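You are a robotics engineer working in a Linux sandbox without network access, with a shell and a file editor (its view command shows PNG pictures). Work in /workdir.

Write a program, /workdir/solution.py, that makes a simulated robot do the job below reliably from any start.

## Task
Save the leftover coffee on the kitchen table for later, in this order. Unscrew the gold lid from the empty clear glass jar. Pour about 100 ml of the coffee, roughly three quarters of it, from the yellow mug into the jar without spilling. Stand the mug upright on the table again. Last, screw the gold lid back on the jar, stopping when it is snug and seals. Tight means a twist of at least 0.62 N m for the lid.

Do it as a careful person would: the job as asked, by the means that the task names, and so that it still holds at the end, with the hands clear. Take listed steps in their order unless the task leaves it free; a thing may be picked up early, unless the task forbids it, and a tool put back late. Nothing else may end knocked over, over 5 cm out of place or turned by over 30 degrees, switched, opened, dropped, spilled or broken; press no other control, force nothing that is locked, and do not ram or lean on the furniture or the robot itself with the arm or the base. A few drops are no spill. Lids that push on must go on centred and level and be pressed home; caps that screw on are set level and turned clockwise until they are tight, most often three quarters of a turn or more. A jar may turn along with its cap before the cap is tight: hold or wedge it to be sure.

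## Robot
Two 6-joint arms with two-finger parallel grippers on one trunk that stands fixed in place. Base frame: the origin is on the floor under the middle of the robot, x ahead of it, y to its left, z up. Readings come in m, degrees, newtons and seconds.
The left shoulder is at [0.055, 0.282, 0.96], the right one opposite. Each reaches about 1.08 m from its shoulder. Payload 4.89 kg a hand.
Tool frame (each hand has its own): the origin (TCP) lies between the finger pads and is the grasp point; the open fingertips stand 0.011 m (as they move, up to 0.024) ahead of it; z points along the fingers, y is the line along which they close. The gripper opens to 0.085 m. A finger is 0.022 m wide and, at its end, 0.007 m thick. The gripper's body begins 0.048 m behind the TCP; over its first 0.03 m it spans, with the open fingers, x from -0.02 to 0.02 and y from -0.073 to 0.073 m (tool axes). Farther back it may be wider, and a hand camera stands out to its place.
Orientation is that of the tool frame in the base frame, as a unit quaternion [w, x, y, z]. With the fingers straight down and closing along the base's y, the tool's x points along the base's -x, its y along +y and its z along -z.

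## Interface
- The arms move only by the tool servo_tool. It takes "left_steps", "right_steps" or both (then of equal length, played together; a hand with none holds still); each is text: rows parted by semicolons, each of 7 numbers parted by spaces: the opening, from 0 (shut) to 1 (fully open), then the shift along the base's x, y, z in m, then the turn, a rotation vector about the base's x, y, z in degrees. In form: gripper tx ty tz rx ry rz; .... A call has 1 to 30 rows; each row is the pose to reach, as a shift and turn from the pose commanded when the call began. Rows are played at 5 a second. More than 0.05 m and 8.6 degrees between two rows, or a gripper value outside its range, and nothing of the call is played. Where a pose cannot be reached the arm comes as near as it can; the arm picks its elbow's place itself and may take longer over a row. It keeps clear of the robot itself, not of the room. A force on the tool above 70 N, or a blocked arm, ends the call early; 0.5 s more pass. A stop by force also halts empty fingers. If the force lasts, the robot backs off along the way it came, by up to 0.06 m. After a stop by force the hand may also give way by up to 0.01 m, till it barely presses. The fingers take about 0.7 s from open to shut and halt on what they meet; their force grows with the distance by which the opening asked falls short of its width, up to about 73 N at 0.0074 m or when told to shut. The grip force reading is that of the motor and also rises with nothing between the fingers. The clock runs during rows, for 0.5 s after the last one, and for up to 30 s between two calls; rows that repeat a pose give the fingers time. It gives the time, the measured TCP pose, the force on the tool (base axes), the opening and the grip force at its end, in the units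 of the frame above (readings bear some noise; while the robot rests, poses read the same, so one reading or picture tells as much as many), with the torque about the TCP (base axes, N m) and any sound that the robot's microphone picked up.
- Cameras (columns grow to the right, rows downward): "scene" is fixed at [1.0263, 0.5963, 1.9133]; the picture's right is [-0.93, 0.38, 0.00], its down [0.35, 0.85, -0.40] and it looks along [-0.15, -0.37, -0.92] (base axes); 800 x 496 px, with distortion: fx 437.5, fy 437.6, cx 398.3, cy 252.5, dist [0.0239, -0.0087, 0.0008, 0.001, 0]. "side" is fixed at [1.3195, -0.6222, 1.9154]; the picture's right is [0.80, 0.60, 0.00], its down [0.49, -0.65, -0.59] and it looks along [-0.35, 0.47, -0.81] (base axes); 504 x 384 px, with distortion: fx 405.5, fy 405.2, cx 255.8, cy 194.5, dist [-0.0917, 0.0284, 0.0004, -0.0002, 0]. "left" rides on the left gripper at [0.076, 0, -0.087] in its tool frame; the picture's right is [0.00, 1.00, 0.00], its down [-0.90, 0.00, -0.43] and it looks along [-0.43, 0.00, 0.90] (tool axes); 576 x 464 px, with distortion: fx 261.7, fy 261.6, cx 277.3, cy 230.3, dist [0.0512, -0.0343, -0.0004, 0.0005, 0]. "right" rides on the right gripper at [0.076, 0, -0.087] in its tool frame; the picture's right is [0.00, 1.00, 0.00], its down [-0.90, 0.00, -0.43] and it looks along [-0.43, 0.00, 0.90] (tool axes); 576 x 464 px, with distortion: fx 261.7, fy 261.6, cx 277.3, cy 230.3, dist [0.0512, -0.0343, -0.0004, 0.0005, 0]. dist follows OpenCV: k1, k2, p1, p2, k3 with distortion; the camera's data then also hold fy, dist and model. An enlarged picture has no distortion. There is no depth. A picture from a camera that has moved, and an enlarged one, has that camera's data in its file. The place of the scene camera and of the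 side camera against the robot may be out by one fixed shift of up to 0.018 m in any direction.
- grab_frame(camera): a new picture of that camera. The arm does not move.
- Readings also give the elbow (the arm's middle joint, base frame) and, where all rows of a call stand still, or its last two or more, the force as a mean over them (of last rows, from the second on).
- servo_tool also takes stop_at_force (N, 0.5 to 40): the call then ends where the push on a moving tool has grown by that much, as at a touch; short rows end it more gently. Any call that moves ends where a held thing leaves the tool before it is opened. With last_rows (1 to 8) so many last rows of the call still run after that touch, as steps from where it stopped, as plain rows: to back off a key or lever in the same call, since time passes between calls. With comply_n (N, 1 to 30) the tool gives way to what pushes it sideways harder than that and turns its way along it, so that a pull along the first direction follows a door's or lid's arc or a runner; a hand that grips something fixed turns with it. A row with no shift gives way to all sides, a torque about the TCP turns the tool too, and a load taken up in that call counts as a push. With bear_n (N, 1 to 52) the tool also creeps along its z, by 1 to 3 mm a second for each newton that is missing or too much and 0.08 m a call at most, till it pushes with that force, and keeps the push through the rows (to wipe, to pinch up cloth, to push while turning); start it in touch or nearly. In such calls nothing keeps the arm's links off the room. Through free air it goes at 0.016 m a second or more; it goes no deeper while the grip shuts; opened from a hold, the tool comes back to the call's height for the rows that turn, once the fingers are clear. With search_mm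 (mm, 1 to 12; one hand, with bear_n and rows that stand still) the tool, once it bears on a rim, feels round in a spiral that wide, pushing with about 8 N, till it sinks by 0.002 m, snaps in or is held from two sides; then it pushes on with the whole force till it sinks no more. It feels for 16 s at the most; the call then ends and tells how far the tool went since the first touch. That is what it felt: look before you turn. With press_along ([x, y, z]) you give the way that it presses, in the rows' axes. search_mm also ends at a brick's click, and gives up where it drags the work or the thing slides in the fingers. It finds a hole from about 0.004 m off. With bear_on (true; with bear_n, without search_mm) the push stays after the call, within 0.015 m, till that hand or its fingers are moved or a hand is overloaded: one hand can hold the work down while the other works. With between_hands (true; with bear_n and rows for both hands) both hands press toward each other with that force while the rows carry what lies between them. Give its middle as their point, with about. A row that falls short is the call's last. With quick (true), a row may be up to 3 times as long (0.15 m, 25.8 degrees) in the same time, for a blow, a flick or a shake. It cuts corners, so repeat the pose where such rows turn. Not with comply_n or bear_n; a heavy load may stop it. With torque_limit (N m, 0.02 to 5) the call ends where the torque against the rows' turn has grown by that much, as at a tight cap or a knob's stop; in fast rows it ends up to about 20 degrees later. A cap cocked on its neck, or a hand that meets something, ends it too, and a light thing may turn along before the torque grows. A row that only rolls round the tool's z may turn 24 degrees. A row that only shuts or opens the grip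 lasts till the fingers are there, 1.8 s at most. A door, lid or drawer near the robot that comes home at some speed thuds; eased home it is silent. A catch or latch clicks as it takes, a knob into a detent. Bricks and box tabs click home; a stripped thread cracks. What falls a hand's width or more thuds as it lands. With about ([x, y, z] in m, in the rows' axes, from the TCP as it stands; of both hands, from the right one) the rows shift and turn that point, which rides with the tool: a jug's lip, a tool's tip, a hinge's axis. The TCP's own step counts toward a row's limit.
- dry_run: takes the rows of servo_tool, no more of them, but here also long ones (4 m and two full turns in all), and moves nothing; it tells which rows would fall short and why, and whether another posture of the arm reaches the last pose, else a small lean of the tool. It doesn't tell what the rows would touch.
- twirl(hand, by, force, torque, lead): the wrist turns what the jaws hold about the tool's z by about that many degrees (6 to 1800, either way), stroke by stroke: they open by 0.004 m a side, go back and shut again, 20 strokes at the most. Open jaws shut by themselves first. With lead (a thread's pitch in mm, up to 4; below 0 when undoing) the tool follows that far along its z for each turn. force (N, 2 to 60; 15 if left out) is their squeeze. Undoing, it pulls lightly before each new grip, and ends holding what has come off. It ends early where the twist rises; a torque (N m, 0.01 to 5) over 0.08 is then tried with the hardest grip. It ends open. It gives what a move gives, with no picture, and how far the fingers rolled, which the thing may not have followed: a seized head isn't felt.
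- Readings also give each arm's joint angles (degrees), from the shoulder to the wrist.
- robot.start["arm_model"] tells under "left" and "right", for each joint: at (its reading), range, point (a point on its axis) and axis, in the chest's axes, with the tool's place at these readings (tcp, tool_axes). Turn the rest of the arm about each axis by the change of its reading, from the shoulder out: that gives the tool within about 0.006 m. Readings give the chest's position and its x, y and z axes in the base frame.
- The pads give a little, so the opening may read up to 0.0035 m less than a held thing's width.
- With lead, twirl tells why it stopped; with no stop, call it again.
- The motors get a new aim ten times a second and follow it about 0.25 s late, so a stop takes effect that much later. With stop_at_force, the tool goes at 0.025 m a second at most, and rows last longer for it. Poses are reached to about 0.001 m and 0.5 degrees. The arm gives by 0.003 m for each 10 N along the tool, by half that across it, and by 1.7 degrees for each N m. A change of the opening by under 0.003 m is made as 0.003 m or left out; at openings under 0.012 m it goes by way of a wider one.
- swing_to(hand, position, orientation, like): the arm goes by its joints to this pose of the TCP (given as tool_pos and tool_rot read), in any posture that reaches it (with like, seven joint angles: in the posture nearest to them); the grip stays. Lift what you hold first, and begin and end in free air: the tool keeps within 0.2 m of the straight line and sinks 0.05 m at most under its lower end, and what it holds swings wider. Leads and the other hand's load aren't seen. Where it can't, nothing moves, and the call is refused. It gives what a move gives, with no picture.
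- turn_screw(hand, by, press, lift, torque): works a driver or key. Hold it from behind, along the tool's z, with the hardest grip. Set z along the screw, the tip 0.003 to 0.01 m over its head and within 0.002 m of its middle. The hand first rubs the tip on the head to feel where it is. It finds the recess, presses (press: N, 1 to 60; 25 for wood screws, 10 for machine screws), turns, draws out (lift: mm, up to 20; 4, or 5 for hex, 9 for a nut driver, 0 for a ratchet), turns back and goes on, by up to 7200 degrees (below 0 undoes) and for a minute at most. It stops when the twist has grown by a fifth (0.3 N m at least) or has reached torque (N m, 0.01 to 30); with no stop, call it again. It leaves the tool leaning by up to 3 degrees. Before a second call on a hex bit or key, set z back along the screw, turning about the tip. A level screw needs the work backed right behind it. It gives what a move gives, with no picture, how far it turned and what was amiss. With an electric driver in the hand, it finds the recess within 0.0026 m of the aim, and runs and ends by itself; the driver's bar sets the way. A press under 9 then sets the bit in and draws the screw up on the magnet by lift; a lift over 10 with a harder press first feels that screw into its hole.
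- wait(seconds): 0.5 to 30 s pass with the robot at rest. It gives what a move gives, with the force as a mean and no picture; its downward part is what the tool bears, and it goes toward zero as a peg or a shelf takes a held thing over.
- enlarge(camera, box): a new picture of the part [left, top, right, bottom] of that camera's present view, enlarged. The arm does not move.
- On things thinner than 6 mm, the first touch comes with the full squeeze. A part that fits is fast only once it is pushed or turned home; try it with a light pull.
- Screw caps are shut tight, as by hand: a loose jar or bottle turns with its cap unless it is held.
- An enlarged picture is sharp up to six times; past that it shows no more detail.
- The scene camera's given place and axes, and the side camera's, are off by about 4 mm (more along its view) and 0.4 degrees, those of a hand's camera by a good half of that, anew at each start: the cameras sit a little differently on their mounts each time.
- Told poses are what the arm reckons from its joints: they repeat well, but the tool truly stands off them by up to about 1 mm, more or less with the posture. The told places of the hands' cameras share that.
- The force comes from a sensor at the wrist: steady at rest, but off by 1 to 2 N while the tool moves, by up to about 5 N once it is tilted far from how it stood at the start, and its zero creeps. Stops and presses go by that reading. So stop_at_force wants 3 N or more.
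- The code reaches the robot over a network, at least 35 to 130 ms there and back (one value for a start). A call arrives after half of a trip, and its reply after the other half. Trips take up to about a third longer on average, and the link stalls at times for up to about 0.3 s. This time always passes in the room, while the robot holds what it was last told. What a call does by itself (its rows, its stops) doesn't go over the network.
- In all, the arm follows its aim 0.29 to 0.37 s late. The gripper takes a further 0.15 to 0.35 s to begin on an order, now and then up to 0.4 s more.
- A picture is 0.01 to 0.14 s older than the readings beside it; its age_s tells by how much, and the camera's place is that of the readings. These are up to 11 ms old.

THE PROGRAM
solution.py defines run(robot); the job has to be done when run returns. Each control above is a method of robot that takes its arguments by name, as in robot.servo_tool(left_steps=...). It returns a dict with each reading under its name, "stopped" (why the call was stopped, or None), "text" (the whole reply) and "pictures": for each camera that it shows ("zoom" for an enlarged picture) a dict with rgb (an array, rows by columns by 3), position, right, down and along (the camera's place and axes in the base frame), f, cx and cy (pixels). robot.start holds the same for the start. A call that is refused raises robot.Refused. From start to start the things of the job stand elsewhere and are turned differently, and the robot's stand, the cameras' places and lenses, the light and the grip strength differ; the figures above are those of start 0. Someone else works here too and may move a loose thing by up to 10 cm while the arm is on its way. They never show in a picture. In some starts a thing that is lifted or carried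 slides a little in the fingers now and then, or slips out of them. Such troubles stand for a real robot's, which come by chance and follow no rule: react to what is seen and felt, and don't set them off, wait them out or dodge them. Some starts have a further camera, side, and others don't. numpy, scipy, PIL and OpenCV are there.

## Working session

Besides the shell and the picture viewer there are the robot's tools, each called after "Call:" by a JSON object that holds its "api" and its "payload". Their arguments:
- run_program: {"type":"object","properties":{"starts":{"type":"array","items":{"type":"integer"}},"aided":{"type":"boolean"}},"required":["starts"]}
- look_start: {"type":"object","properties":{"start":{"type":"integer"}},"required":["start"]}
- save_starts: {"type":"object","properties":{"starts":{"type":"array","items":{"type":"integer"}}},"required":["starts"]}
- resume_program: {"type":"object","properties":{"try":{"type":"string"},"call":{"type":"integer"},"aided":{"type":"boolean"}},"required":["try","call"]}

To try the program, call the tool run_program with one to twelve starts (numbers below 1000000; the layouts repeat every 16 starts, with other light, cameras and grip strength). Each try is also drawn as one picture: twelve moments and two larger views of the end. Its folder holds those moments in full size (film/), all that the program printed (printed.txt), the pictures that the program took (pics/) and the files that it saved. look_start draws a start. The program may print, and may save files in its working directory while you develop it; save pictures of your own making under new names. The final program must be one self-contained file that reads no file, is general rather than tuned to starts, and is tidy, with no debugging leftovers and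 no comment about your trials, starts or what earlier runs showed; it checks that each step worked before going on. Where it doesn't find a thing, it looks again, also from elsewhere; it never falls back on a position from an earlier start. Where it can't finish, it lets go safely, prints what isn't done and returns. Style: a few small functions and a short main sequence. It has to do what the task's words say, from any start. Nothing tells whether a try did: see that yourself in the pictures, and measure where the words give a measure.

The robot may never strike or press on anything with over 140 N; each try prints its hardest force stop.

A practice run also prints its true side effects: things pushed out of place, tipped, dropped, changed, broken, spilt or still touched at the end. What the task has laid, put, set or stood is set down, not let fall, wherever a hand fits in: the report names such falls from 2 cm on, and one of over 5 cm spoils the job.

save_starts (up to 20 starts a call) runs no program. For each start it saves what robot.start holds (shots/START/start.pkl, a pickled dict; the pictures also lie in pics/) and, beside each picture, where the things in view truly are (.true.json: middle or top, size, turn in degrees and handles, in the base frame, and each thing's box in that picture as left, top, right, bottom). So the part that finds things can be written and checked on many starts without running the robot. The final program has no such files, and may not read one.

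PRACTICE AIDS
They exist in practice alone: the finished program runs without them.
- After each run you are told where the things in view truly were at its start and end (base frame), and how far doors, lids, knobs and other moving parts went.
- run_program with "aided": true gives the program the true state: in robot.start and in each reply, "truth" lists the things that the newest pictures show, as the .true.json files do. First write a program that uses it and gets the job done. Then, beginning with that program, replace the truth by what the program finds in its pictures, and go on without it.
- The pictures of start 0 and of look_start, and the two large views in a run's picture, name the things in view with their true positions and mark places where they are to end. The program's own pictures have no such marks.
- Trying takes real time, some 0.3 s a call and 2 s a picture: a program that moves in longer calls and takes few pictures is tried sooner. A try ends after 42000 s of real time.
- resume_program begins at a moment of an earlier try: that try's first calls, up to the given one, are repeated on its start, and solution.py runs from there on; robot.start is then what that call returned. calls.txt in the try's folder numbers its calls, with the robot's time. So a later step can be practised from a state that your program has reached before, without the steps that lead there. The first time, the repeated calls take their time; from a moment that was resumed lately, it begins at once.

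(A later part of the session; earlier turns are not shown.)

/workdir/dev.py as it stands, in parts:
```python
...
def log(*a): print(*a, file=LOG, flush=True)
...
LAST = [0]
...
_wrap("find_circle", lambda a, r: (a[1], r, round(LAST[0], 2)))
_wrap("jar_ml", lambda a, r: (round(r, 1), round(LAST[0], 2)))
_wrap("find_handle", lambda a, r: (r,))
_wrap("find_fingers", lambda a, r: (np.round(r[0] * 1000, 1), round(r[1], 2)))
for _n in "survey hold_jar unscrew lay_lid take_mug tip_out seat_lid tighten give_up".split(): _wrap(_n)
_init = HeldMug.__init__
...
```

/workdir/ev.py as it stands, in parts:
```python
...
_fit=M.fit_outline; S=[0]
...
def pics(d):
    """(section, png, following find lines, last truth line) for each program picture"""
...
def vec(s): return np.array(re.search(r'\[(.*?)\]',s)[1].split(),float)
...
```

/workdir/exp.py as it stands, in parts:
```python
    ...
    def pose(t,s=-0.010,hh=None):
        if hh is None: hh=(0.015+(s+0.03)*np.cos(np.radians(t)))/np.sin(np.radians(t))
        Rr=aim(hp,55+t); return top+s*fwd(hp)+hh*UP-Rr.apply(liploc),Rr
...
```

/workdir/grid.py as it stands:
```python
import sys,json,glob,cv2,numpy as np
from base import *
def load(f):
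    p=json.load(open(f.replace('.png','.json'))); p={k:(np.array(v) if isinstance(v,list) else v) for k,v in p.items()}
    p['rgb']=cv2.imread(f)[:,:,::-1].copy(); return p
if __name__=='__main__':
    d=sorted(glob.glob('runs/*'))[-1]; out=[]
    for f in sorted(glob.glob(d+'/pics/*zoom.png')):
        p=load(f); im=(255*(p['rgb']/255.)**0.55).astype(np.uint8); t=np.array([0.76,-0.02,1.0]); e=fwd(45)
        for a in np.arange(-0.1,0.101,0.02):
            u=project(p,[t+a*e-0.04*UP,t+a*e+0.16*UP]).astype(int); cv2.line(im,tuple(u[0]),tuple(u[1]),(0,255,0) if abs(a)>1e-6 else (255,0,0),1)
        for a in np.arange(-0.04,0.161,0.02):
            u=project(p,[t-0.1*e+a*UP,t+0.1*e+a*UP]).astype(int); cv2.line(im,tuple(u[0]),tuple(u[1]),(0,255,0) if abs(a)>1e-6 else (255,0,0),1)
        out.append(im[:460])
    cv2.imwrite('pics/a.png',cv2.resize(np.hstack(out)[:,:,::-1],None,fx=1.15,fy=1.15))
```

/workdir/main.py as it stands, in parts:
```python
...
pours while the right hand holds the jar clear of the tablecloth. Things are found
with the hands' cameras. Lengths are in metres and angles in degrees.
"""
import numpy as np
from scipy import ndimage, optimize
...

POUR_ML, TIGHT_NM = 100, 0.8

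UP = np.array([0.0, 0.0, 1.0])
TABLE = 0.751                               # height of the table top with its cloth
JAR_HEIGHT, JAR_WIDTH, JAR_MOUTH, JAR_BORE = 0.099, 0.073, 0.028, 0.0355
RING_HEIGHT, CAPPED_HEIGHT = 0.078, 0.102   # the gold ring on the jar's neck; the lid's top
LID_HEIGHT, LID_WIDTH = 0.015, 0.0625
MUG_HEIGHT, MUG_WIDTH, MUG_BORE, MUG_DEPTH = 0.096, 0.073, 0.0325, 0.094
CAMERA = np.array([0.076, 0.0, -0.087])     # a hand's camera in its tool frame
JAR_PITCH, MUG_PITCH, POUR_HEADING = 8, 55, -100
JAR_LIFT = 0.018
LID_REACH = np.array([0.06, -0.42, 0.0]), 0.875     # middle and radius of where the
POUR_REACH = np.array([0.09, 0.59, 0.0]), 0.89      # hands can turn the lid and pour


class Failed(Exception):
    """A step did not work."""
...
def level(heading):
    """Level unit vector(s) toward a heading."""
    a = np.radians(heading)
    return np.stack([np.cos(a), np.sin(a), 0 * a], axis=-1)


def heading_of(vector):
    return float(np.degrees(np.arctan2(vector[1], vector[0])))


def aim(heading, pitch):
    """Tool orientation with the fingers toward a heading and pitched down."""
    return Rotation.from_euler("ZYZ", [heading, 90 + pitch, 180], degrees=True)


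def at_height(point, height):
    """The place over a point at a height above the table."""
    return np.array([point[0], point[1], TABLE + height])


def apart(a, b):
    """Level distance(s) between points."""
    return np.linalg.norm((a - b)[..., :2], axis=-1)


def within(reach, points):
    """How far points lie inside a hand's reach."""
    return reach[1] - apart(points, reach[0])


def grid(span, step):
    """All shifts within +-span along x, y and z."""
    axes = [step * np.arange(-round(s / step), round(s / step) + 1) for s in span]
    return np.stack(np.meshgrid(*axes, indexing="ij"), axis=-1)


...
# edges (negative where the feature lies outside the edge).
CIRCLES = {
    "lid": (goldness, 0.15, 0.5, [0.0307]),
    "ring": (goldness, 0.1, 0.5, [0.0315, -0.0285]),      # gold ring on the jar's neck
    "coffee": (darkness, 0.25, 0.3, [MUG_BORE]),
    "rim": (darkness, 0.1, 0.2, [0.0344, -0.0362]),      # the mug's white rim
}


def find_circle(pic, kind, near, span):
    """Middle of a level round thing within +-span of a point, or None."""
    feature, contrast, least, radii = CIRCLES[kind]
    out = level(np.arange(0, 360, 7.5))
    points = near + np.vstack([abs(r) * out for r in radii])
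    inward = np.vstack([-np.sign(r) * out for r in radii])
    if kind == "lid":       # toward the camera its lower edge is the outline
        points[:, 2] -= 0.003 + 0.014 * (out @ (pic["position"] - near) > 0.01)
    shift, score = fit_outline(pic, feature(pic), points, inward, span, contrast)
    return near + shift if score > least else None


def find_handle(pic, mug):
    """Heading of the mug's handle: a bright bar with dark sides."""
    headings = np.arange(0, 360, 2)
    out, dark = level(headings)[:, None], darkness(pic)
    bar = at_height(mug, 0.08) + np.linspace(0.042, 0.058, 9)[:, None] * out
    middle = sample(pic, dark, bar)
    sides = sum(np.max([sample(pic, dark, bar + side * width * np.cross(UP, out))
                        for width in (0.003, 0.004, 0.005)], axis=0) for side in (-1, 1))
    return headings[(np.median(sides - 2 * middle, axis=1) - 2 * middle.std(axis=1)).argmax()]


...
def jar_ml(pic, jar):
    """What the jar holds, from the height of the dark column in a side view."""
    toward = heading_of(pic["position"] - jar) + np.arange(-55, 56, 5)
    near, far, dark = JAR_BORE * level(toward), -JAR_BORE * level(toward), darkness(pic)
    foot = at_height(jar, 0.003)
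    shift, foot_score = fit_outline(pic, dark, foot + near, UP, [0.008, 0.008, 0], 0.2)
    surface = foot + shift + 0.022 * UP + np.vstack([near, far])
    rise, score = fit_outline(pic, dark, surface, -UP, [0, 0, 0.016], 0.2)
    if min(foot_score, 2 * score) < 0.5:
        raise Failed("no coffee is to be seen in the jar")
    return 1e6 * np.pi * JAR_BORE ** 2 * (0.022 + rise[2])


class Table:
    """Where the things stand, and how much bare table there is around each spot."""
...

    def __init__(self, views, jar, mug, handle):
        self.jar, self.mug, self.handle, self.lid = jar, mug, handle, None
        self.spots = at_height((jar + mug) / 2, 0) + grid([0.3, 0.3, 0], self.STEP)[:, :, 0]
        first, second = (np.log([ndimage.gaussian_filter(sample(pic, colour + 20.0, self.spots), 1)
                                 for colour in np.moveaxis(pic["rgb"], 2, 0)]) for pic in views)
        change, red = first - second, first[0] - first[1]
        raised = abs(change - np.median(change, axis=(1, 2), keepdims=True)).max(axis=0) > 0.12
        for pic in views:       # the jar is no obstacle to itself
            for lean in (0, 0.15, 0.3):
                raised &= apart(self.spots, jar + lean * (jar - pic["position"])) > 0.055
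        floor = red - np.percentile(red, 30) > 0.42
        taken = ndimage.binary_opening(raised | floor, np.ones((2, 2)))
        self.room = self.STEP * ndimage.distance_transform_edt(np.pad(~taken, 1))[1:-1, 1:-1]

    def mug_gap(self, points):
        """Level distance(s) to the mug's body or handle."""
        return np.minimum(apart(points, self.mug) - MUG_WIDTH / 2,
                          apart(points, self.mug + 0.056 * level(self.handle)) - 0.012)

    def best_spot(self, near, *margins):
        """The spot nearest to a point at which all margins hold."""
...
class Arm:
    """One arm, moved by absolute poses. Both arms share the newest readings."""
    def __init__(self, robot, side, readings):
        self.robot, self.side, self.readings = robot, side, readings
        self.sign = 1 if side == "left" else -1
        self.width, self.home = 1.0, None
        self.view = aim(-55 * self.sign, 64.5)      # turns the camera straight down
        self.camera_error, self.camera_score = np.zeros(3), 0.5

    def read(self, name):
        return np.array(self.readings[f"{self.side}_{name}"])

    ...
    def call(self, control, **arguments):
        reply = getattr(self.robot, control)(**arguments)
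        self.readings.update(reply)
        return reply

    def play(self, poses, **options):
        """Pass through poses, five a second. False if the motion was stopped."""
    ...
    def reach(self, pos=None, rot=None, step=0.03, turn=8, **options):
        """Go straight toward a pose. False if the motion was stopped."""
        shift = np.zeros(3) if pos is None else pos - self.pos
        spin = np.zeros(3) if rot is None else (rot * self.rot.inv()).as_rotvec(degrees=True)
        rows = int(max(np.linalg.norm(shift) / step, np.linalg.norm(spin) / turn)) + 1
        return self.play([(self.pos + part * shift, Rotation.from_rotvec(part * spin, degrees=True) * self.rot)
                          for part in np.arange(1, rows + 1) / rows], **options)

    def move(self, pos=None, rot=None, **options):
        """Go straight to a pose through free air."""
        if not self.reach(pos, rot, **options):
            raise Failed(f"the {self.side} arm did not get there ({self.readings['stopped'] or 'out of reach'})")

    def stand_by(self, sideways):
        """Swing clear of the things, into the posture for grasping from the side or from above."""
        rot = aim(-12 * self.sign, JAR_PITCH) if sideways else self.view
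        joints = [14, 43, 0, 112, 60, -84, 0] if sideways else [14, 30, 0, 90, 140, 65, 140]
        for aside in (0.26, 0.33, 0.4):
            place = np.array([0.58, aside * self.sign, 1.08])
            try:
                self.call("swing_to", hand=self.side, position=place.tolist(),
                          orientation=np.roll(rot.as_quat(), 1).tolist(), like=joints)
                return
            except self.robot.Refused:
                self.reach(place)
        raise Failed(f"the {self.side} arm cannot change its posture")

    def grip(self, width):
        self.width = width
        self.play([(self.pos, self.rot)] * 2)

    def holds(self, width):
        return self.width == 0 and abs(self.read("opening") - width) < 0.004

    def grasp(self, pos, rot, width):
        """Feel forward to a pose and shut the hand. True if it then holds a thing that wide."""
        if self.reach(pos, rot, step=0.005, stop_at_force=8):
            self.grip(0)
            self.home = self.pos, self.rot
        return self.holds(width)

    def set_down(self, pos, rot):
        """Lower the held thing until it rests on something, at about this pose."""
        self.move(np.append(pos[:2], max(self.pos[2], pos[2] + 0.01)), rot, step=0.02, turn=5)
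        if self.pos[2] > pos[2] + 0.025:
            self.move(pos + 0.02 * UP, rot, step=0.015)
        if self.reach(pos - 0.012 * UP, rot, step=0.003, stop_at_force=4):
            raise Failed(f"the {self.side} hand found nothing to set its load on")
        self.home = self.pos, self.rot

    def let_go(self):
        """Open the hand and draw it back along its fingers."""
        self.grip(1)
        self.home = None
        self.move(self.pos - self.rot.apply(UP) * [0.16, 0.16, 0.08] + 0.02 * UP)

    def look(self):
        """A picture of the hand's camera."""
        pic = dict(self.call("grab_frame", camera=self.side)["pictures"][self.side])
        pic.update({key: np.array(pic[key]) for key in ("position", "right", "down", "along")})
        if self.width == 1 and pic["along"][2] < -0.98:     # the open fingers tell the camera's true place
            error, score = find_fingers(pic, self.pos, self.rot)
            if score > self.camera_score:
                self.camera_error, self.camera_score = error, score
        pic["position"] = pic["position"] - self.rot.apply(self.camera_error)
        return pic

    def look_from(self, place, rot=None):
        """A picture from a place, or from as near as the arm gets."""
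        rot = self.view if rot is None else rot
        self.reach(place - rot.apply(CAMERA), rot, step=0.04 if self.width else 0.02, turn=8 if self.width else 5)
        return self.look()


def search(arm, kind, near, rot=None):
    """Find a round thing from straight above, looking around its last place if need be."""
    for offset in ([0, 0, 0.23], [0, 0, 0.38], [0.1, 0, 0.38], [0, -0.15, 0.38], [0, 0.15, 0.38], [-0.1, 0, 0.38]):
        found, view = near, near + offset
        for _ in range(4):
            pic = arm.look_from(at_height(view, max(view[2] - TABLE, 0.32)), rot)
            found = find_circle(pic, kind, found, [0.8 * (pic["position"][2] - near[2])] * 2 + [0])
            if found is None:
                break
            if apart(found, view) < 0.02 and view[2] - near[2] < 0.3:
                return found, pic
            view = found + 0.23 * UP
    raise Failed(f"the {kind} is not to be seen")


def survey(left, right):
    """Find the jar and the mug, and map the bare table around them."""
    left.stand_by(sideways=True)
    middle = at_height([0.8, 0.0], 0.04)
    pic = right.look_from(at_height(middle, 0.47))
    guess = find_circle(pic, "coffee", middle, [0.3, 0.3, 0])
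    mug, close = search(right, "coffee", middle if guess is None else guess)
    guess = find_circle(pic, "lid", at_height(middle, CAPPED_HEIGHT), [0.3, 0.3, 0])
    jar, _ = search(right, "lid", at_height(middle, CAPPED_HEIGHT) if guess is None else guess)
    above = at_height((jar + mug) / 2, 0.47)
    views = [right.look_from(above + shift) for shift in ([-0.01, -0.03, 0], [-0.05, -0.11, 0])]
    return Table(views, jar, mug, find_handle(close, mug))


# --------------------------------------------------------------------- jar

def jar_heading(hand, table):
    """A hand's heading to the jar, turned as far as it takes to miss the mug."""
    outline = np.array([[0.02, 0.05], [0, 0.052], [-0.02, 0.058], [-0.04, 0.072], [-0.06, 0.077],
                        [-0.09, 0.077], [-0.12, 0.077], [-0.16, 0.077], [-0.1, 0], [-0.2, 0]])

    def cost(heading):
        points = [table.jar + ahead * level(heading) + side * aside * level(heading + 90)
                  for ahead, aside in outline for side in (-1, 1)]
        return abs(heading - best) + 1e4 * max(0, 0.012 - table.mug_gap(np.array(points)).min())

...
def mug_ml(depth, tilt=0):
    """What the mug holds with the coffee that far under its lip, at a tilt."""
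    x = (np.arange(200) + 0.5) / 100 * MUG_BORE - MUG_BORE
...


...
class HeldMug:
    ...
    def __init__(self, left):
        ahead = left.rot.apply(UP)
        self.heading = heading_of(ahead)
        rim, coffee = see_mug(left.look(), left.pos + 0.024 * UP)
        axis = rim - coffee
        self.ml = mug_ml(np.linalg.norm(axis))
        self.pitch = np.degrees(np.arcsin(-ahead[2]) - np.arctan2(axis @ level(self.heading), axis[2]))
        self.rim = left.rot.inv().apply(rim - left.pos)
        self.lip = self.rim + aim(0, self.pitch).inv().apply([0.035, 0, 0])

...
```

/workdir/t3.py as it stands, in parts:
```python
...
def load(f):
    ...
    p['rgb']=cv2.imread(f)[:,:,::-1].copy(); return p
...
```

```bash
cd /workdir && cat > ev2.py <<'E'
from ev import *
def job(d):
    P=pics(d); o=[d[5:].ljust(16)]
    for p in P:
        if p['sec']!='survey' and any('circle rim' in f for f in p['finds']) and p['tcp'][2]<.956:
            pic=load(p['png']); r=M.find_circle(pic,'rim',p['tcp']+[0,0,.008],[.012,.012,.028])
            for c in (.25,.1,.05):
                M.CIRCLES['coffee']=(M.darkness,c,0,[M.MUG_BORE])
                q=M.find_circle(pic,'coffee',r-.06*M.UP,[.02,.02,.036]); a=r-q
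                o.append(f"{M.mug_ml(np.linalg.norm(a)):.0f}/{np.degrees(np.arctan2(a@M.level(-50),a[2])):.1f}({S[0]:.2f})")
            o.append('|')
    # rim score with no mug in the hand
    p=[p for p in P if p['png'].endswith('left.png')][0]; pic=load(p['png']); M.find_circle(pic,'rim',p['tcp']+[0,0,.008],[.012,.012,.028]); o.append(f'none {S[0]:.2f}')
    return ' '.join(o)
if __name__=='__main__':
    with Pool(2) as p:
        for r in p.imap(job,[d for a in sys.argv[1:] for d in sorted(glob.glob('runs/'+a))]): print(r)
E
python ev2.py '022*' '023*' '024*'; python - <<'E'
import glob,re,numpy as np
bad=[]
for d in sorted(glob.glob('/workdir/runs/02[34]*')):
    R={'l':[],'r':[]}
    for l in open(d+'/log.txt'):
        if l.startswith('  pic'): h=l.split()[1]
        m=re.search(r'find_fingers \[(.*)\] ([\d.]+)',l)
        if m: R[h].append((float(m[2]),np.array(m[1].split(),float)))
    for h in R:
        b=max(R[h],key=lambda x:x[0])
        bad+=[(s,round(float(np.linalg.norm(e-b[1])),1)) for s,e in R[h] if 0.46<s<0.62]
print(sorted(bad))
E
```

```text
022_start33      130/-1.5(0.69) 130/-1.5(0.94) 131/-1.5(0.98) | 26/0.4(0.41) 26/0.4(0.73) 27/0.4(0.91) | none 0.21
022_start34      130/-1.3(0.70) 130/-1.3(0.96) 129/-1.3(1.00) | 31/-2.0(0.38) 31/-2.0(0.69) 30/-1.9(0.86) | none 0.19
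022_start35      129/-0.1(0.68) 130/-0.1(0.96) 130/-0.2(1.00) | 27/0.2(0.38) 27/0.2(0.70) 27/0.2(0.87) | none 0.22
022_start42      131/-1.0(0.71) 131/-1.0(0.96) 130/-0.9(1.00) | 30/0.3(0.47) 30/0.3(0.80) 30/0.3(0.95) | none 0.21
023_start36      131/-0.8(0.62) 131/-0.8(0.93) 131/-0.8(0.99) | 33/0.4(0.33) 33/0.4(0.63) 34/0.4(0.83) | none 0.19
023_start37      130/-0.4(0.75) 130/-0.4(0.98) 130/-0.3(1.00) | 28/0.5(0.46) 28/0.4(0.80) 28/0.4(0.94) | none 0.21
023_start38      130/-0.2(0.78) 130/-0.2(0.98) 131/-0.3(1.00) | 29/-1.7(0.52) 29/-1.7(0.85) 29/-1.7(0.97) | none 0.22
023_start39      129/-0.9(0.68) 129/-0.9(0.95) 129/-0.8(1.00) | 24/0.0(0.40) 24/0.1(0.70) 25/0.3(0.86) | none 0.19
023_start40      127/-0.4(0.71) 128/-0.4(0.96) 128/-0.4(1.00) | 27/-0.2(0.42) 28/-0.3(0.75) 29/-0.4(0.91) | none 0.19
023_start41      127/-0.0(0.70) 127/-0.0(0.97) 127/-0.1(1.00) | 21/-1.1(0.43) 20/-1.1(0.76) 21/-1.0(0.92) | none 0.18
023_start43      127/-0.1(0.73) 127/-0.1(0.97) 127/-0.0(1.00) | 29/-1.2(0.46) 29/-1.2(0.81) 29/-1.2(0.95) | none 0.16
023_start44      129/-0.7(0.67) 129/-0.7(0.96) 129/-0.7(1.00) | 39/0.2(0.37) 39/0.2(0.69) 29/-0.2(0.87) | none 0.19
023_start45      130/-1.0(0.74) 130/-1.0(0.97) 131/-1.0(1.00) | 28/-1.1(0.46) 28/-1.1(0.80) 28/-1.2(0.94) | none 0.20
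023_start46      129/-0.6(0.77) 129/-0.5(0.98) 128/-0.4(1.00) | 24/0.5(0.48) 24/0.5(0.78) 26/0.3(0.88) | none 0.24
023_start47      129/-0.5(0.72) 129/-0.5(0.97) 131/-0.5(1.00) | 26/-1.5(0.38) 26/-1.5(0.69) 26/-1.5(0.86) | none 0.19
023_start48      129/-0.8(0.75) 130/-0.8(0.97) 130/-1.0(1.00) | 29/-0.8(0.48) 30/-0.9(0.79) 31/-0.9(0.93) | none 0.21
024_start1001    128/-0.3(0.72) 128/-0.3(0.97) 128/-0.3(1.00) | 25/0.3(0.42) 25/0.3(0.78) 25/0.3(0.94) | none 0.18
024_start2018    131/-0.4(0.74) 131/-0.3(0.98) 130/-0.2(1.00) | 30/0.6(0.45) 31/0.6(0.76) 30/0.6(0.91) | none 0.17
024_start3011    132/-0.1(0.73) 132/-0.0(0.97) 132/-0.1(1.00) | 31/-0.0(0.41) 32/-0.1(0.75) 32/-0.1(0.92) | none 0.21
024_start31415   129/-0.0(0.75) 129/0.0(0.98) 128/0.1(1.00) | 27/0.3(0.45) 27/0.3(0.78) 26/0.5(0.94) | none 0.15
024_start40      128/-0.4(0.71) 128/-0.4(0.97) 128/-0.4(1.00) | 32/0.3(0.43) 32/0.3(0.76) 28/0.0(0.93) | none 0.16
024_start40004   129/-0.3(0.70) 129/-0.3(0.97) 129/-0.3(1.00) | 28/-2.3(0.49) 29/-2.4(0.82) 31/-2.5(0.96) | none 0.18
024_start4242    120/-0.0(0.71) 121/-0.0(0.97) 121/-0.1(1.00) | none 0.17
024_start50005   131/-0.1(0.70) 131/-0.1(0.96) 133/-0.4(0.99) | 28/0.4(0.44) 28/0.4(0.73) 28/0.5(0.84) | none 0.21
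024_start600006  126/-0.5(0.73) 126/-0.5(0.97) 126/-0.5(1.00) | 24/-0.6(0.41) 26/-0.7(0.73) 28/-0.9(0.90) | none 0.21
024_start700007  129/-1.7(0.75) 129/-1.6(0.98) 128/-1.5(1.00) | 28/0.1(0.50) 27/0.1(0.83) 26/0.2(0.95) | none 0.20
024_start812345  129/-0.7(0.75) 129/-0.7(0.98) 129/-0.6(1.00) | 28/0.2(0.51) 29/0.1(0.84) 30/-0.0(0.96) | none 0.18
024_start98765   126/-0.7(0.76) 127/-0.7(0.95) 127/-0.6(0.99) | 45/-8.0(0.57) 44/-8.0(0.86) 43/-7.8(0.96) | none 0.19
[(0.47, 0.1), (0.47, 0.5), (0.47, 0.8), (0.47, 0.9), (0.47, 1.0), (0.47, 1.4), (0.47, 3.0), (0.47, 7.0), (0.47, 10.1), (0.47, 12.8), (0.47, 13.4), (0.47, 21.0), (0.48, 11.0), (0.49, 0.5), (0.49, 0.6), (0.49, 3.1), (0.49, 10.7), (0.5, 0.5), (0.5, 0.6), (0.5, 0.9), (0.5, 0.9), (0.5, 1.1), (0.5, 2.9), (0.5, 4.2), (0.5, 7.1), (0.5, 9.2), (0.51, 0.3), (0.51, 0.5), (0.51, 0.5), (0.51, 0.6), (0.51, 0.9), (0.51, 1.0), (0.51, 3.1), (0.52, 0.9), (0.52, 1.0), (0.52, 1.7), (0.52, 2.2), (0.52, 9.3), (0.53, 0.8), (0.53, 1.6), (0.53, 25.3), (0.54, 0.3), (0.54, 0.4), (0.54, 0.5), (0.54, 2.0), (0.54, 2.3), (0.54, 7.3), (0.55, 0.5), (0.55, 0.5), (0.55, 0.6), (0.55, 0.7), (0.55, 0.8), (0.55, 2.4), (0.55, 4.0), (0.56, 0.5), (0.56, 2.1), (0.57, 0.1), (0.57, 0.5), (0.57, 1.1), (0.57, 2.0), (0.58, 0.4), (0.58, 0.6), (0.58, 1.0), (0.59, 0.6), (0.59, 0.9), (0.6, 0.5), (0.6, 0.7), (0.6, 0.7), (0.61, 0.0)]
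```

```bash
cd /workdir && cp main.py main_v2.py && python - <<'E'
s=open('main.py').read()
def rep(a,b):
    global s
    assert s.count(a)==1,(s.count(a),a)
    s=s.replace(a,b)
def between(a,b,new):
    global s
    i=s.index(a); j=s.index(b,i) if b else len(s)
    s=s[:i]+new+s[j:]

rep('''with the hands' cameras. Lengths are in metres and angles in degrees.
"""
import numpy as np''','''with the hands' cameras. A step that goes wrong is begun again with empty hands.
Lengths are in metres and angles in degrees.
"""
from contextlib import suppress

import numpy as np''')
rep("POUR_ML, TIGHT_NM = 100, 0.8\n","POUR_ML, TIGHT_NM, MISHAPS = 100, 0.8, 8\n")
rep("JAR_PITCH, MUG_PITCH, POUR_HEADING = 8, 55, -100\nJAR_LIFT = 0.018\n","JAR_PITCH, JAR_LIFT, POUR_HEADING = 8, 0.018, -100\n")
rep('''LID_REACH = np.array([0.06, -0.42, 0.0]), 0.875     # middle and radius of where the
POUR_REACH = np.array([0.09, 0.59, 0.0]), 0.89      # hands can turn the lid and pour
''','''LID_REACH = np.array([0.06, -0.42, 0.0]), 0.875     # middle and radius of where the hands
MUG_REACH = np.array([0.15, 0.315, 0.0]), 0.91      # can turn the lid, take the mug and pour
POUR_REACH = np.array([0.09, 0.59, 0.0]), 0.89
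''')
between('CIRCLES = {','def find_circle','''CIRCLES = {
    "lid": (goldness, 0.15, 0.75, [0.0307]),
    "near lid": (goldness, 0.15, 0.5, [0.0307]),
    "ring": (goldness, 0.1, 0.56, [0.0315, -0.0285]),     # gold ring on the jar's neck
    "coffee": (darkness, 0.25, 0.55, [MUG_BORE]),
    "near coffee": (darkness, 0.07, 0.5, [MUG_BORE]),
    "rim": (darkness, 0.1, 0.27, [0.0344, -0.0362]),      # the mug's white rim
}


''')
rep('''    if kind == "lid":       # toward''','''    if "lid" in kind:       # toward''')
rep('''def find_handle(pic, mug):''','''def expect(pic, kind, near, span):
    """Middle of a round thing that has to be within +-span of a point."""
    found = find_circle(pic, kind, near, span)
    if found is None or np.any(abs(found - near) > np.add(span, 0.001)):
        raise Failed(f"the {kind.split()[-1]} is not where it should be")
    return found


def find_handle(pic, mug):''')
between('    def __init__(self, views, jar, mug, handle):','        first, second =','''    def __init__(self):
        self.jar = self.lid = self.mug = self.handle = self.coffee_ml = self.spots = self.room = None

    def chart(self, views):
        """Tell the table top from the floor by colour, and from raised things by parallax."""
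        self.spots = at_height((self.jar + self.mug) / 2, 0) + grid([0.3, 0.3, 0], self.STEP)[:, :, 0]
''')
rep("apart(self.spots, jar + lean * (jar - pic[\"position\"])) > 0.055","apart(self.spots, self.jar + lean * (self.jar - pic[\"position\"])) > 0.055")
rep("np.zeros(3), 0.5\n","np.zeros(3), 0.56\n")
rep('''        reply = getattr(self.robot, control)(**arguments)
''','''        try:
            reply = getattr(self.robot, control)(**arguments)
        except self.robot.Refused as refusal:
            raise Failed(f"the {self.side} arm refused ({refusal})") from refusal
''')
between('        for aside in (0.26, 0.33, 0.4):','    def grip(','''        if self.pos[2] < TABLE + 0.24:
            self.reach(at_height(self.pos, 0.25))
        for aside in (0.26, 0.33, 0.4):
            place = np.array([0.58, aside * self.sign, 1.08])
            with suppress(Failed):
                self.call("swing_to", hand=self.side, position=place.tolist(),
                          orientation=np.roll(rot.as_quat(), 1).tolist(), like=joints)
                return
            self.reach(place)
        raise Failed(f"the {self.side} arm cannot change its posture")

''')
between('    def grasp(self','    def look(self):','''    def grasp(self, pos, rot, width):
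        """Feel forward to a pose and shut the hand on a thing that wide."""
        if self.reach(pos, rot, step=0.005, stop_at_force=8):
            self.grip(0)
            self.home = self.pos, self.rot
        if not self.holds(width):
            raise Failed(f"the {self.side} hand missed its grasp")

    def set_down(self, pos, rot):
        """Lower the held thing until it rests on something, at about this pose."""
        self.move(np.append(pos[:2], max(self.pos[2], pos[2] + 0.01)), rot, step=0.02, turn=5)
        if self.pos[2] > pos[2] + 0.05:
            self.move(pos + 0.045 * UP, rot, step=0.015)
        if self.reach(pos - 0.012 * UP, rot, step=0.003, stop_at_force=4) or self.read("opening") < 0.05:
            raise Failed(f"the {self.side} hand did not feel its load come to rest")
        self.home = self.pos, self.rot

    def let_go(self):
        """Open the hand and draw it back along its fingers."""
        self.grip(1)
        self.home = None
        self.move(self.pos - self.rot.apply(UP) * [0.16, 0.16, 0.08] + 0.02 * UP)

    def recover(self):
        """Put back what the hand still carries, and get it clear."""
        with suppress(Failed):
            if self.home and self.read("opening") > 0.05 and np.linalg.norm(self.pos - self.home[0]) > 0.005:
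                self.set_down(*self.home)
        with suppress(Failed):
            if self.home or self.pos[2] < TABLE + 0.2:
                self.let_go()

''')
between('def search(arm',None,'''def search(arm, kind, near, rot=None):
    """Find a round thing from straight above, looking around its last place if need be."""
    for offset in ([0, 0, 0.23], [0, 0, 0.38], [0.1, 0, 0.38], [0, -0.15, 0.38], [0, 0.15, 0.38], [-0.1, 0, 0.38]):
        place, view = near, near + offset
        for _ in range(4):
            pic = arm.look_from(at_height(view, max(view[2] - TABLE, 0.32)), rot)
            found = find_circle(pic, kind, place, [0.02, 0.02, 0])
            if found is None:
                found = find_circle(pic, kind, place, [0.8 * (pic["position"][2] - near[2])] * 2 + [0])
            if found is None:
                break
            if apart(found, view) < 0.02 and view[2] - near[2] < 0.3:
                return found, pic
            place, view = found, found + 0.23 * UP
    raise Failed(f"the {kind} is not to be seen")


# --------------------------------------------------------------------- jar

def jar_heading(hand, table):
    """A hand's heading to the jar, turned as far as it takes to miss the mug."""
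    outline = np.array([[0.02, 0.05], [0, 0.052], [-0.02, 0.058], [-0.04, 0.072], [-0.06, 0.077],
                        [-0.09, 0.077], [-0.12, 0.077], [-0.16, 0.077], [-0.1, 0], [-0.2, 0]])

    def cost(heading):
        points = [table.jar + ahead * level(heading) + side * aside * level(heading + 90)
                  for ahead, aside in outline for side in (-1, 1)]
        return abs(heading - best) + 1e4 * max(0, 0.012 - table.mug_gap(np.array(points)).min())

    best = heading_of(table.jar - [0.3, 0.11 + 0.09 * hand.sign, 0])
    return min(best + np.arange(-48, 43, 3), key=cost) if hand.side == "left" else best


def hold_jar(hand, eye, table, kind, view=None):
    """Take the jar by its side with one hand, under the other hand's camera. Returns the heading."""
    table.jar, _ = search(eye, kind, at_height(table.jar, CAPPED_HEIGHT if kind == "lid" else RING_HEIGHT), view)
    heading = jar_heading(hand, table)
    ahead, rot = level(heading), aim(heading, JAR_PITCH)
    grasp = at_height(table.jar, 0.059) - 0.003 * ahead
    hand.move(grasp - 0.17 * ahead + 0.14 * UP, rot)
    hand.move(grasp - 0.065 * ahead + 0.015 * UP, rot)
    expect(eye.look(), kind, table.jar, [0.003, 0.003, 0])
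    hand.grasp(grasp, rot, JAR_WIDTH)
    draw_jar_near(hand, table)
    return heading


def draw_jar_near(hand, table):
    """Stand the held jar where both hands can work on it and the mug is out of the way."""
    def margins(points):
        lid = [] if table.lid is None else [apart(points, table.lid) - 0.12]
        return [within(LID_REACH, points), within(POUR_REACH, points), table.mug_gap(points) - 0.065, *lid]

    if min(margins(table.jar)) > -0.005:
        return
    spot = table.best_spot(table.jar, table.room - 0.048, *margins(table.spots))
    shift = (spot - table.jar) * [1, 1, 0]
    blocked = table.mug_gap(table.jar + np.outer(np.linspace(0.1, 1, 10), shift)).min() < 0.05
    pos, rot = hand.home
    hand.move(pos + (0.12 if blocked else JAR_LIFT) * UP, step=0.015)
    hand.set_down(pos + shift, rot)
    table.jar = table.jar + shift


def lift_jar(right, left, table, view):
    """Hold the open jar clear of the tablecloth. Returns where its ring then is."""
    hold_jar(right, left, table, "ring", view)
    low = expect(left.look(), "ring", table.jar, [0.015] * 3)
    right.move(right.pos + JAR_LIFT * UP, step=0.006)
    pic = left.look()
    if expect(pic, "ring", low + 0.012 * UP, [0.015] * 3)[2] < low[2] + JAR_LIFT - 0.005:
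        raise Failed("the jar has slid down in the fingers")
    return expect(pic, "ring", table.jar + JAR_LIFT * UP, [0.015, 0.015, 0])


# --------------------------------------------------------------------- lid

def take_lid(right, lid, heading):
    """Find the lid near a place and grip it from above. Returns where it is."""
    lid, _ = search(right, "lid", lid)
    rot = aim(heading(lid), 90)
    right.move(lid + 0.06 * UP, rot)
    expect(right.look(), "near lid", lid, [0.004, 0.004, 0])
    right.grasp(lid + 0.008 * UP, rot, LID_WIDTH)
    return lid


def lid_heading(table, lid):
    """The right hand's heading over the lid, with its camera away from the nearest tall thing."""
    away = lid - min(table.mug, table.jar, key=lambda thing: apart(thing, lid))
    return float(np.clip(heading_of(away) % 360, 120, 225))


def turn_lid(right, degrees, rise=0.0, rate=10, **options):
    """Roll the right hand about the vertical. False if the motion was stopped."""
    rot = Rotation.from_euler("z", degrees, degrees=True) * right.rot
    return right.reach(right.pos + rise * UP, rot, turn=rate, **options)


def regrip_lid(right, pos, heading):
    """Open a little, roll back to a heading and grip the lid again."""
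    right.grip(0.86)
    right.move(pos, aim(heading, 90), turn=20)
    right.grip(0)
    right.home = right.pos, right.rot
    if not right.holds(LID_WIDTH):
        raise Failed("the lid is no longer between the fingers")


def unscrew(right, table, heading):
    """Undo the lid in quarter turns until a light pull lifts it off."""
    table.jar = take_lid(right, at_height(table.jar, CAPPED_HEIGHT), lambda lid: heading + 135)
    for stroke in range(10):
        turn_lid(right, 90, rise=0.001)
        if stroke >= 2 and right.reach(right.pos + 0.012 * UP, step=0.002, stop_at_force=6):
            return
        regrip_lid(right, at_height(table.jar, CAPPED_HEIGHT + 0.009 + 0.0008 * stroke), heading + 135)
    raise Failed("the lid does not come off")


def lay_lid(right, table):
    """Set the lid down on a free spot."""
    right.move(at_height(right.pos, CAPPED_HEIGHT + 0.04))
    spot = table.best_spot(table.jar + [0, -0.18, 0], table.room - 0.06, within(LID_REACH, table.spots),
                           table.mug_gap(table.spots) - 0.08, table.jar[1] - 0.15 - table.spots[..., 1])
    right.set_down(at_height(spot, LID_HEIGHT + 0.008), aim(lid_heading(table, spot), 90))
    table.lid = spot
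    right.let_go()


def seat_lid(right, table, heading):
    """Fetch the lid and set it level on the jar's neck."""
    table.jar, _ = search(right, "ring", at_height(table.jar, RING_HEIGHT))
    table.lid = take_lid(right, table.lid, lambda lid: lid_heading(table, lid))
    right.move(at_height(right.pos, CAPPED_HEIGHT + 0.04))
    right.set_down(at_height(table.jar, CAPPED_HEIGHT + 0.014), aim(heading + 225, 90))


def tighten(right, heading):
    """Turn the lid clockwise until it resists, then on in small steps until it is tight."""
    for stroke in range(8):
        if not turn_lid(right, -87, rate=6 if stroke < 2 else 3, bear_n=5, torque_limit=0.3):
            break
        regrip_lid(right, at_height(right.pos, CAPPED_HEIGHT + 0.01), heading + 225)
    if stroke < 2:
        raise Failed("the lid jams before it is down")
    for _ in range(15):
        turn_lid(right, -2, rate=1)
        if right.read("torque")[2] > TIGHT_NM:
            print(f"The lid is tight at {right.read('torque')[2]:.2f} N m.")
            return
    raise Failed("the lid does not get tight")


# --------------------------------------------------------------------- mug

def mug_ml(depth, tilt=0):
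    """What the mug holds with the coffee that far under its lip, at a tilt."""
    x = (np.arange(200) + 0.5) / 100 * MUG_BORE - MUG_BORE
    deep = np.maximum(MUG_DEPTH - depth - (MUG_BORE - x) * np.tan(np.radians(tilt)), 0)
    return 1e6 * np.sum(2 * np.sqrt(MUG_BORE ** 2 - x ** 2) * deep) * MUG_BORE / 100


def brim_tilt(ml):
    """The tilt at which that much coffee stands at the mug's lip."""
    return min(np.arange(20, 88, 0.1), key=lambda tilt: abs(mug_ml(0, tilt) - ml))


class HeldMug:
    """How the mug sits in the left hand and how full it is, seen while it is near upright."""

    def __init__(self, left):
        pic, ahead = left.look(), left.rot.apply(UP)
        rim = expect(pic, "rim", left.pos + 0.008 * UP, [0.012, 0.012, 0.028])
        if rim[2] < left.pos[2] + 0.012 or not left.holds(MUG_WIDTH):
            raise Failed("the mug has slid down in the fingers")
        axis = rim - expect(pic, "near coffee", rim - 0.06 * UP, [0.02, 0.02, 0.036])
        self.depth = np.linalg.norm(axis)
        self.ml = mug_ml(self.depth)
        self.pitch = np.degrees(np.arcsin(-ahead[2]) - np.arctan2(axis @ level(heading_of(ahead)), axis[2]))
        self.rim = left.rot.inv().apply(rim - left.pos)
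        self.lip = self.rim + aim(0, self.pitch).inv().apply([0.035, 0, 0])

    def standing(self, place, heading):
        """Tool pose for the mug standing on the table."""
        rot = aim(heading, self.pitch)
        return at_height(place, MUG_HEIGHT) - rot.apply(self.rim), rot

    def tilted(self, tilt):
        return aim(POUR_HEADING, self.pitch + tilt)

    def pouring(self, jar, tilt, gap=0.012, short=0.008):
        """Tool pose for the mug tilted over the lifted jar, with a gap between its wall and the mouth."""
        rot, t = self.tilted(tilt), np.radians(tilt)
        height = JAR_LIFT + JAR_HEIGHT + (gap + (JAR_MOUTH - short) * np.cos(t)) / np.sin(t)
        return at_height(jar, height) - short * level(POUR_HEADING) - rot.apply(self.lip), rot


def take_mug(left, table):
    """Grasp the mug from above and behind, with its handle under the palm, and lift it."""
    table.mug, pic = search(left, "coffee", table.mug)
    table.handle = find_handle(pic, table.mug)
    heading = -50 + np.clip((table.handle - 130 + 180) % 360 - 180, -90, 90) * 0.7
    pitch = np.interp(within(MUG_REACH, table.mug), [0, 0.04], [45, 55])
    grasp, rot = at_height(table.mug, MUG_HEIGHT - 0.024), aim(heading, pitch)
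    left.move(grasp + 0.06 * UP - 0.02 * level(heading), rot)
    expect(left.look(), "coffee", table.mug, [0.004, 0.004, 0.02])
    left.grasp(grasp, rot, MUG_WIDTH)
    left.move(grasp + 0.13 * UP, rot, step=0.012)
    return HeldMug(left)


def tip_out(left, jar, mug, keep_ml):
    """Pour all but so much in one brisk tilt, since a thin stream would cling to the mug's wall."""
    first, last = brim_tilt(mug.ml), brim_tilt(keep_ml - 12)    # 12 ml are still running at the end
    tilts = [*np.arange(first - 2, last, 7), *[last] * 7, *np.arange(last - 8, first - 17, -8)]
    upright = left.pos, left.rot
    if left.reach(*mug.pouring(jar, first - 9), step=0.01, turn=3):
        left.play([mug.pouring(jar, tilt) for tilt in tilts])
    left.move(*upright, step=0.015, turn=4)


# ------------------------------------------------------------------- steps

def stand_clear(left, right, table):
    right.stand_by(sideways=False)
    left.stand_by(sideways=True)


def survey(left, right, table):
    """Find the jar and the mug, and chart the bare table around them."""
    left.stand_by(sideways=True)
    middle = at_height([0.8, 0.0], 0.04)
    pic = right.look_from(at_height(middle, 0.47))
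    guess = find_circle(pic, "coffee", middle, [0.3, 0.3, 0])
    table.mug, close = search(right, "coffee", middle if guess is None else guess)
    table.handle = find_handle(close, table.mug)
    middle = at_height(middle, CAPPED_HEIGHT)
    guess = find_circle(pic, "lid", middle, [0.3, 0.3, 0])
    table.jar, _ = search(right, "lid", middle if guess is None else guess)
    above = at_height((table.jar + table.mug) / 2, 0.47)
    table.chart([right.look_from(above + shift) for shift in ([-0.01, -0.03, 0], [-0.05, -0.11, 0])])


def open_jar(left, right, table):
    """Take the lid off the jar if it is on, and see that it lies on the table."""
    stand_clear(left, right, table)
    ring = at_height(table.jar, RING_HEIGHT)
    if find_circle(right.look_from(ring + 0.25 * UP), "ring", ring, [0.12, 0.12, 0]) is None:
        unscrew(right, table, hold_jar(left, right, table, "lid"))
        lay_lid(right, table)
        left.let_go()
    table.lid, _ = search(right, "lid", at_height(table.jar if table.lid is None else table.lid, LID_HEIGHT))


def pour(left, right, table):
    """Pour the coffee, measure it in the jar and top it up if it is too little."""
    right.stand_by(sideways=True)
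    left.stand_by(sideways=False)
    mug = take_mug(left, table)
    table.coffee_ml = table.coffee_ml or mug.ml
    for _ in range(3):
        ring = lift_jar(right, left, table, mug.tilted(min(brim_tilt(mug.ml) - 15, 42)))
        left.move(rot=mug.tilted(0), turn=5)
        tip_out(left, ring, HeldMug(left), table.coffee_ml - POUR_ML)
        right.set_down(*right.home)
        right.let_go()
        mug = HeldMug(left)
        table.mug = at_height(table.mug, MUG_HEIGHT - mug.depth)
        poured = jar_ml(right.look(), ring)
        print(f"The jar holds {poured:.0f} ml of coffee.")
        if poured > 0.9 * POUR_ML:
            return
    raise Failed("too little coffee was poured")


def stand_mug(left, right, table):
    """Set the mug down where it was, and see that it stands upright."""
    if left.holds(MUG_WIDTH):
        left.set_down(*HeldMug(left).standing(table.mug, heading_of(left.home[1].apply(UP))))
        left.let_go()
    table.mug, pic = search(left, "coffee", table.mug)
    expect(pic, "rim", at_height(table.mug, MUG_HEIGHT), [0.008, 0.008, 0])


def close_jar(left, right, table):
    """Screw the lid on. One that sits askew from a first go is taken off again."""
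    open_jar(left, right, table)
    heading = hold_jar(left, right, table, "ring")
    seat_lid(right, table, heading)
    tighten(right, heading)
    right.let_go()
    expect(right.look(), "near lid", at_height(table.jar, CAPPED_HEIGHT), [0.01, 0.01, 0])
    left.let_go()


def run(robot):
    readings, table = dict(robot.start), Table()
    left, right = Arm(robot, "left", readings), Arm(robot, "right", readings)
    steps, mishaps = [survey, open_jar, pour, stand_mug, close_jar, stand_clear], 0
    while steps and mishaps < MISHAPS:
        try:
            steps[0](left, right, table)
            steps.pop(0)
        except Failed as problem:
            mishaps += 1
            print(f"Mishap: {problem}.")
            right.recover()
            left.recover()
    if steps:
        print("Not done:", ", ".join(step.__name__.replace("_", " ") for step in steps))
''')
open('main.py','w').write(s)
d=open('dev.py').read()
d=d.replace('"survey hold_jar unscrew lay_lid take_mug tip_out seat_lid tighten give_up"','"hold_jar unscrew lay_lid take_mug tip_out seat_lid tighten"')
d+='''
_recover = Arm.recover
def _rec(s): log("== recover", s.side); _recover(s)
Arm.recover = _rec
'''
open('dev.py','w').write(d)
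E
python -c "import main"; python -m pyflakes main.py 2>&1 | head; wc -l main.py
```

```text
python3.13: No module named pyflakes
659 main.py
```

```bash
cd /workdir && python - <<'E'
s=open('main.py').read()
def rep(a,b):
    global s
    assert s.count(a)==1,(s.count(a),a)
    s=s.replace(a,b)
rep('''    "rim": (darkness, 0.1, 0.27, [0.0344, -0.0362]),      # the mug's white rim
''','''    "rim": (darkness, 0.1, 0.42, [0.0344, -0.0362]),      # the mug's white rim
    "near rim": (darkness, 0.1, 0.27, [0.0344, -0.0362]),
''')
rep('rim = expect(pic, "rim", left.pos','rim = expect(pic, "near rim", left.pos')
rep('expect(left.look(), "coffee", table.mug,','expect(left.look(), "near coffee", table.mug,')
rep('''        self.depth = np.linalg.norm(axis)
        self.ml = mug_ml(self.depth)
''','''        self.ml = mug_ml(np.linalg.norm(axis))
''')
rep('''        mug = HeldMug(left)
        table.mug = at_height(table.mug, MUG_HEIGHT - mug.depth)
        poured = jar_ml(right.look(), ring)
        print(f"The jar holds {poured:.0f} ml of coffee.")
''','''        poured = jar_ml(right.look(), ring) or table.coffee_ml - HeldMug(left).ml
        print(f"The jar holds {poured:.0f} ml of coffee.")
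        table.mug = at_height(table.mug, 0.002 + MUG_DEPTH * (table.coffee_ml - poured) / mug_ml(0))
''')
rep('''from the height of the dark column in a side view."""''','''from the height of the dark column in a side view, or None."""''')
rep('''    if min(foot_score, 2 * score) < 0.5:
        raise Failed("no coffee is to be seen in the jar")
    return 1e6 * np.pi * JAR_BORE ** 2 * (0.022 + rise[2])
''','''    return 1e6 * np.pi * JAR_BORE ** 2 * (0.022 + rise[2]) if min(foot_score, score) > 0.5 else None
''')
rep('''    table.mug, pic = search(left, "coffee", table.mug)
    expect(pic, "rim", at_height(table.mug, MUG_HEIGHT), [0.008, 0.008, 0])
''','''    table.mug, _ = search(left, "rim", at_height(table.mug, MUG_HEIGHT))
''')
open('main.py','w').write(s)
d=open('dev.py').read()
d=d.replace('(round(r, 1), round(LAST[0], 2))','(r and round(r, 1), round(LAST[0], 2))')
open('dev.py','w').write(d)
E
cat > ev3.py <<'E'
from ev import *
def job(d):
    P=pics(d); o=[d[5:].ljust(16)]
    for p in P:
        if p['sec']!='survey' and any('circle rim' in f for f in p['finds']) and p['tcp'][2]>.956:
            pic=load(p['png']); t=vec(p['finds'][-2])
            r=M.find_circle(pic,'rim',M.at_height(t,M.MUG_HEIGHT)+[.004,-.007,0],[.02,.02,0]); o.append(f"rim small {S[0]:.2f} {np.linalg.norm(S[1]+[.004,-.007,0])*1e3:.1f}")
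            r=M.find_circle(pic,'rim',M.at_height(t,M.MUG_HEIGHT)+[.04,-.07,0],[.18,.18,0]); o.append(f"wide {S[0]:.2f} {np.linalg.norm(S[1]+[.04,-.07,0])*1e3:.1f}")
            r=M.find_circle(pic,'rim',M.at_height(t,M.MUG_HEIGHT)+[.05,-.05,0],[.02,.02,0]); o.append(f"off {S[0]:.2f}")
            for h in (.011,.04):
                r=M.find_circle(pic,'coffee',M.at_height(t,h),[.02,.02,0]); o.append(f"coffee@{h} {S[0]:.2f} {np.linalg.norm(S[1])*1e3:.1f}")
        if any('jar_ml' in f for f in p['finds']):
            sc=[]; M.fit_outline=lambda *a:(lambda r:(sc.append(round(r[1],2)),r)[1])(_fit(*a)); v=M.jar_ml(load(p['png']),p['T']['jar']); M.fit_outline=fit; o.append(f'jar {v and round(v)} {sc}')
    return ' '.join(o)
from ev import _fit
if __name__=='__main__':
    with Pool(2) as p:
        for r in p.imap(job,[d for a in sys.argv[1:] for d in sorted(glob.glob('runs/'+a))]): print(r)
E
python ev3.py '022*' '023*' '024*'
```

```text
022_start33      jar 101 [0.93, 0.72] rim small 0.69 2.3 wide 0.64 2.2 off 0.10 coffee@0.011 0.48 2.8 coffee@0.04 0.79 3.3
022_start34      jar 90 [0.94, 0.75] jar 100 [0.96, 0.73] rim small 0.70 2.5 wide 0.65 2.5 off 0.03 coffee@0.011 0.47 5.4 coffee@0.04 0.79 2.6
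022_start35      jar 105 [0.97, 0.81] rim small 0.67 0.5 wide 0.65 0.5 off 0.09 coffee@0.011 0.64 2.0 coffee@0.04 0.76 2.9
022_start42      jar 102 [0.94, 0.74] rim small 0.73 4.1 wide 0.68 4.1 off 0.12 coffee@0.011 0.55 1.8 coffee@0.04 0.77 3.7
023_start36      jar 106 [0.97, 0.75] rim small 0.63 1.9 wide 0.59 1.9 off 0.12 coffee@0.011 0.43 2.7 coffee@0.04 0.79 2.0
023_start37      jar 98 [0.93, 0.74] rim small 0.66 2.0 wide 0.62 2.0 off 0.12 coffee@0.011 0.52 3.5 coffee@0.04 0.79 0.7
023_start38      jar 93 [0.92, 0.75] rim small 0.66 1.8 wide 0.63 1.8 off 0.12 coffee@0.011 0.71 2.0 coffee@0.04 0.82 2.7
023_start39      jar 98 [0.96, 0.76] rim small 0.61 1.9 wide 0.58 1.9 off 0.09 coffee@0.011 0.48 4.1 coffee@0.04 0.77 4.5
023_start40      jar 104 [0.94, 0.72] rim small 0.66 2.1 wide 0.64 2.1 off 0.08 coffee@0.011 0.62 1.0 coffee@0.04 0.78 0.7
023_start41      jar 100 [0.96, 0.78] rim small 0.60 1.1 wide 0.58 1.0 off 0.08 coffee@0.011 0.65 2.5 coffee@0.04 0.75 4.1
023_start43      jar 96 [0.97, 0.84] rim small 0.54 3.2 wide 0.53 3.3 off 0.08 coffee@0.011 0.69 2.8 coffee@0.04 0.75 3.4
023_start44      jar 101 [0.91, 0.68] rim small 0.58 3.3 wide 0.57 3.3 off 0.10 coffee@0.011 0.65 3.7 coffee@0.04 0.75 5.0
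023_start45      jar 98 [0.96, 0.8] rim small 0.55 2.5 wide 0.52 2.5 off 0.10 coffee@0.011 0.55 3.8 coffee@0.04 0.78 3.3
023_start46      jar 104 [0.95, 0.73] rim small 0.70 1.4 wide 0.67 1.4 off 0.10 coffee@0.011 0.62 1.1 coffee@0.04 0.82 2.2
023_start47      jar 100 [0.95, 0.71] rim small 0.71 2.3 wide 0.68 2.3 off 0.08 coffee@0.011 0.60 2.3 coffee@0.04 0.76 1.3
023_start48      jar 97 [0.97, 0.75] rim small 0.70 1.6 wide 0.67 1.6 off 0.12 coffee@0.011 0.60 4.1 coffee@0.04 0.82 2.3
024_start1001    jar 102 [0.98, 0.78] rim small 0.64 1.2 wide 0.62 1.2 off 0.09 coffee@0.011 0.65 3.3 coffee@0.04 0.76 4.4
024_start2018    jar 97 [0.96, 0.76] rim small 0.55 1.8 wide 0.54 1.8 off 0.06 coffee@0.011 0.58 0.3 coffee@0.04 0.79 2.8
024_start3011    jar 104 [0.95, 0.63] rim small 0.70 0.9 wide 0.67 0.9 off 0.07 coffee@0.011 0.57 2.5 coffee@0.04 0.82 2.0
024_start31415   jar 99 [0.94, 0.74] rim small 0.69 2.7 wide 0.66 2.6 off 0.09 coffee@0.011 0.63 4.9 coffee@0.04 0.79 5.5
024_start40      jar 101 [0.95, 0.78] rim small 0.67 2.3 wide 0.65 2.3 off 0.10 coffee@0.011 0.59 1.2 coffee@0.04 0.78 1.5
024_start40004   jar 104 [0.98, 0.79] rim small 0.52 2.1 wide 0.52 2.0 off 0.09 coffee@0.011 0.72 3.7 coffee@0.04 0.77 5.4
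024_start4242   
024_start50005   jar 97 [0.94, 0.75] rim small 0.69 2.7 wide 0.65 2.7 off 0.11 coffee@0.011 0.50 0.8 coffee@0.04 0.79 3.2
024_start600006  jar 104 [0.97, 0.76] rim small 0.57 3.0 wide 0.54 3.0 off 0.08 coffee@0.011 0.58 1.7 coffee@0.04 0.80 1.5
024_start700007  jar 107 [0.98, 0.73] rim small 0.70 1.8 wide 0.65 1.9 off 0.10 coffee@0.011 0.57 3.4 coffee@0.04 0.82 1.9
024_start812345  jar 104 [0.97, 0.77] rim small 0.68 2.7 wide 0.65 2.7 off 0.08 coffee@0.011 0.54 4.2 coffee@0.04 0.78 2.1
024_start98765   jar 85 [0.97, 0.83] jar 91 [0.97, 0.81] rim small 0.70 2.3 wide 0.67 2.3 off 0.10 coffee@0.011 0.63 3.9 coffee@0.04 0.80 1.1
```

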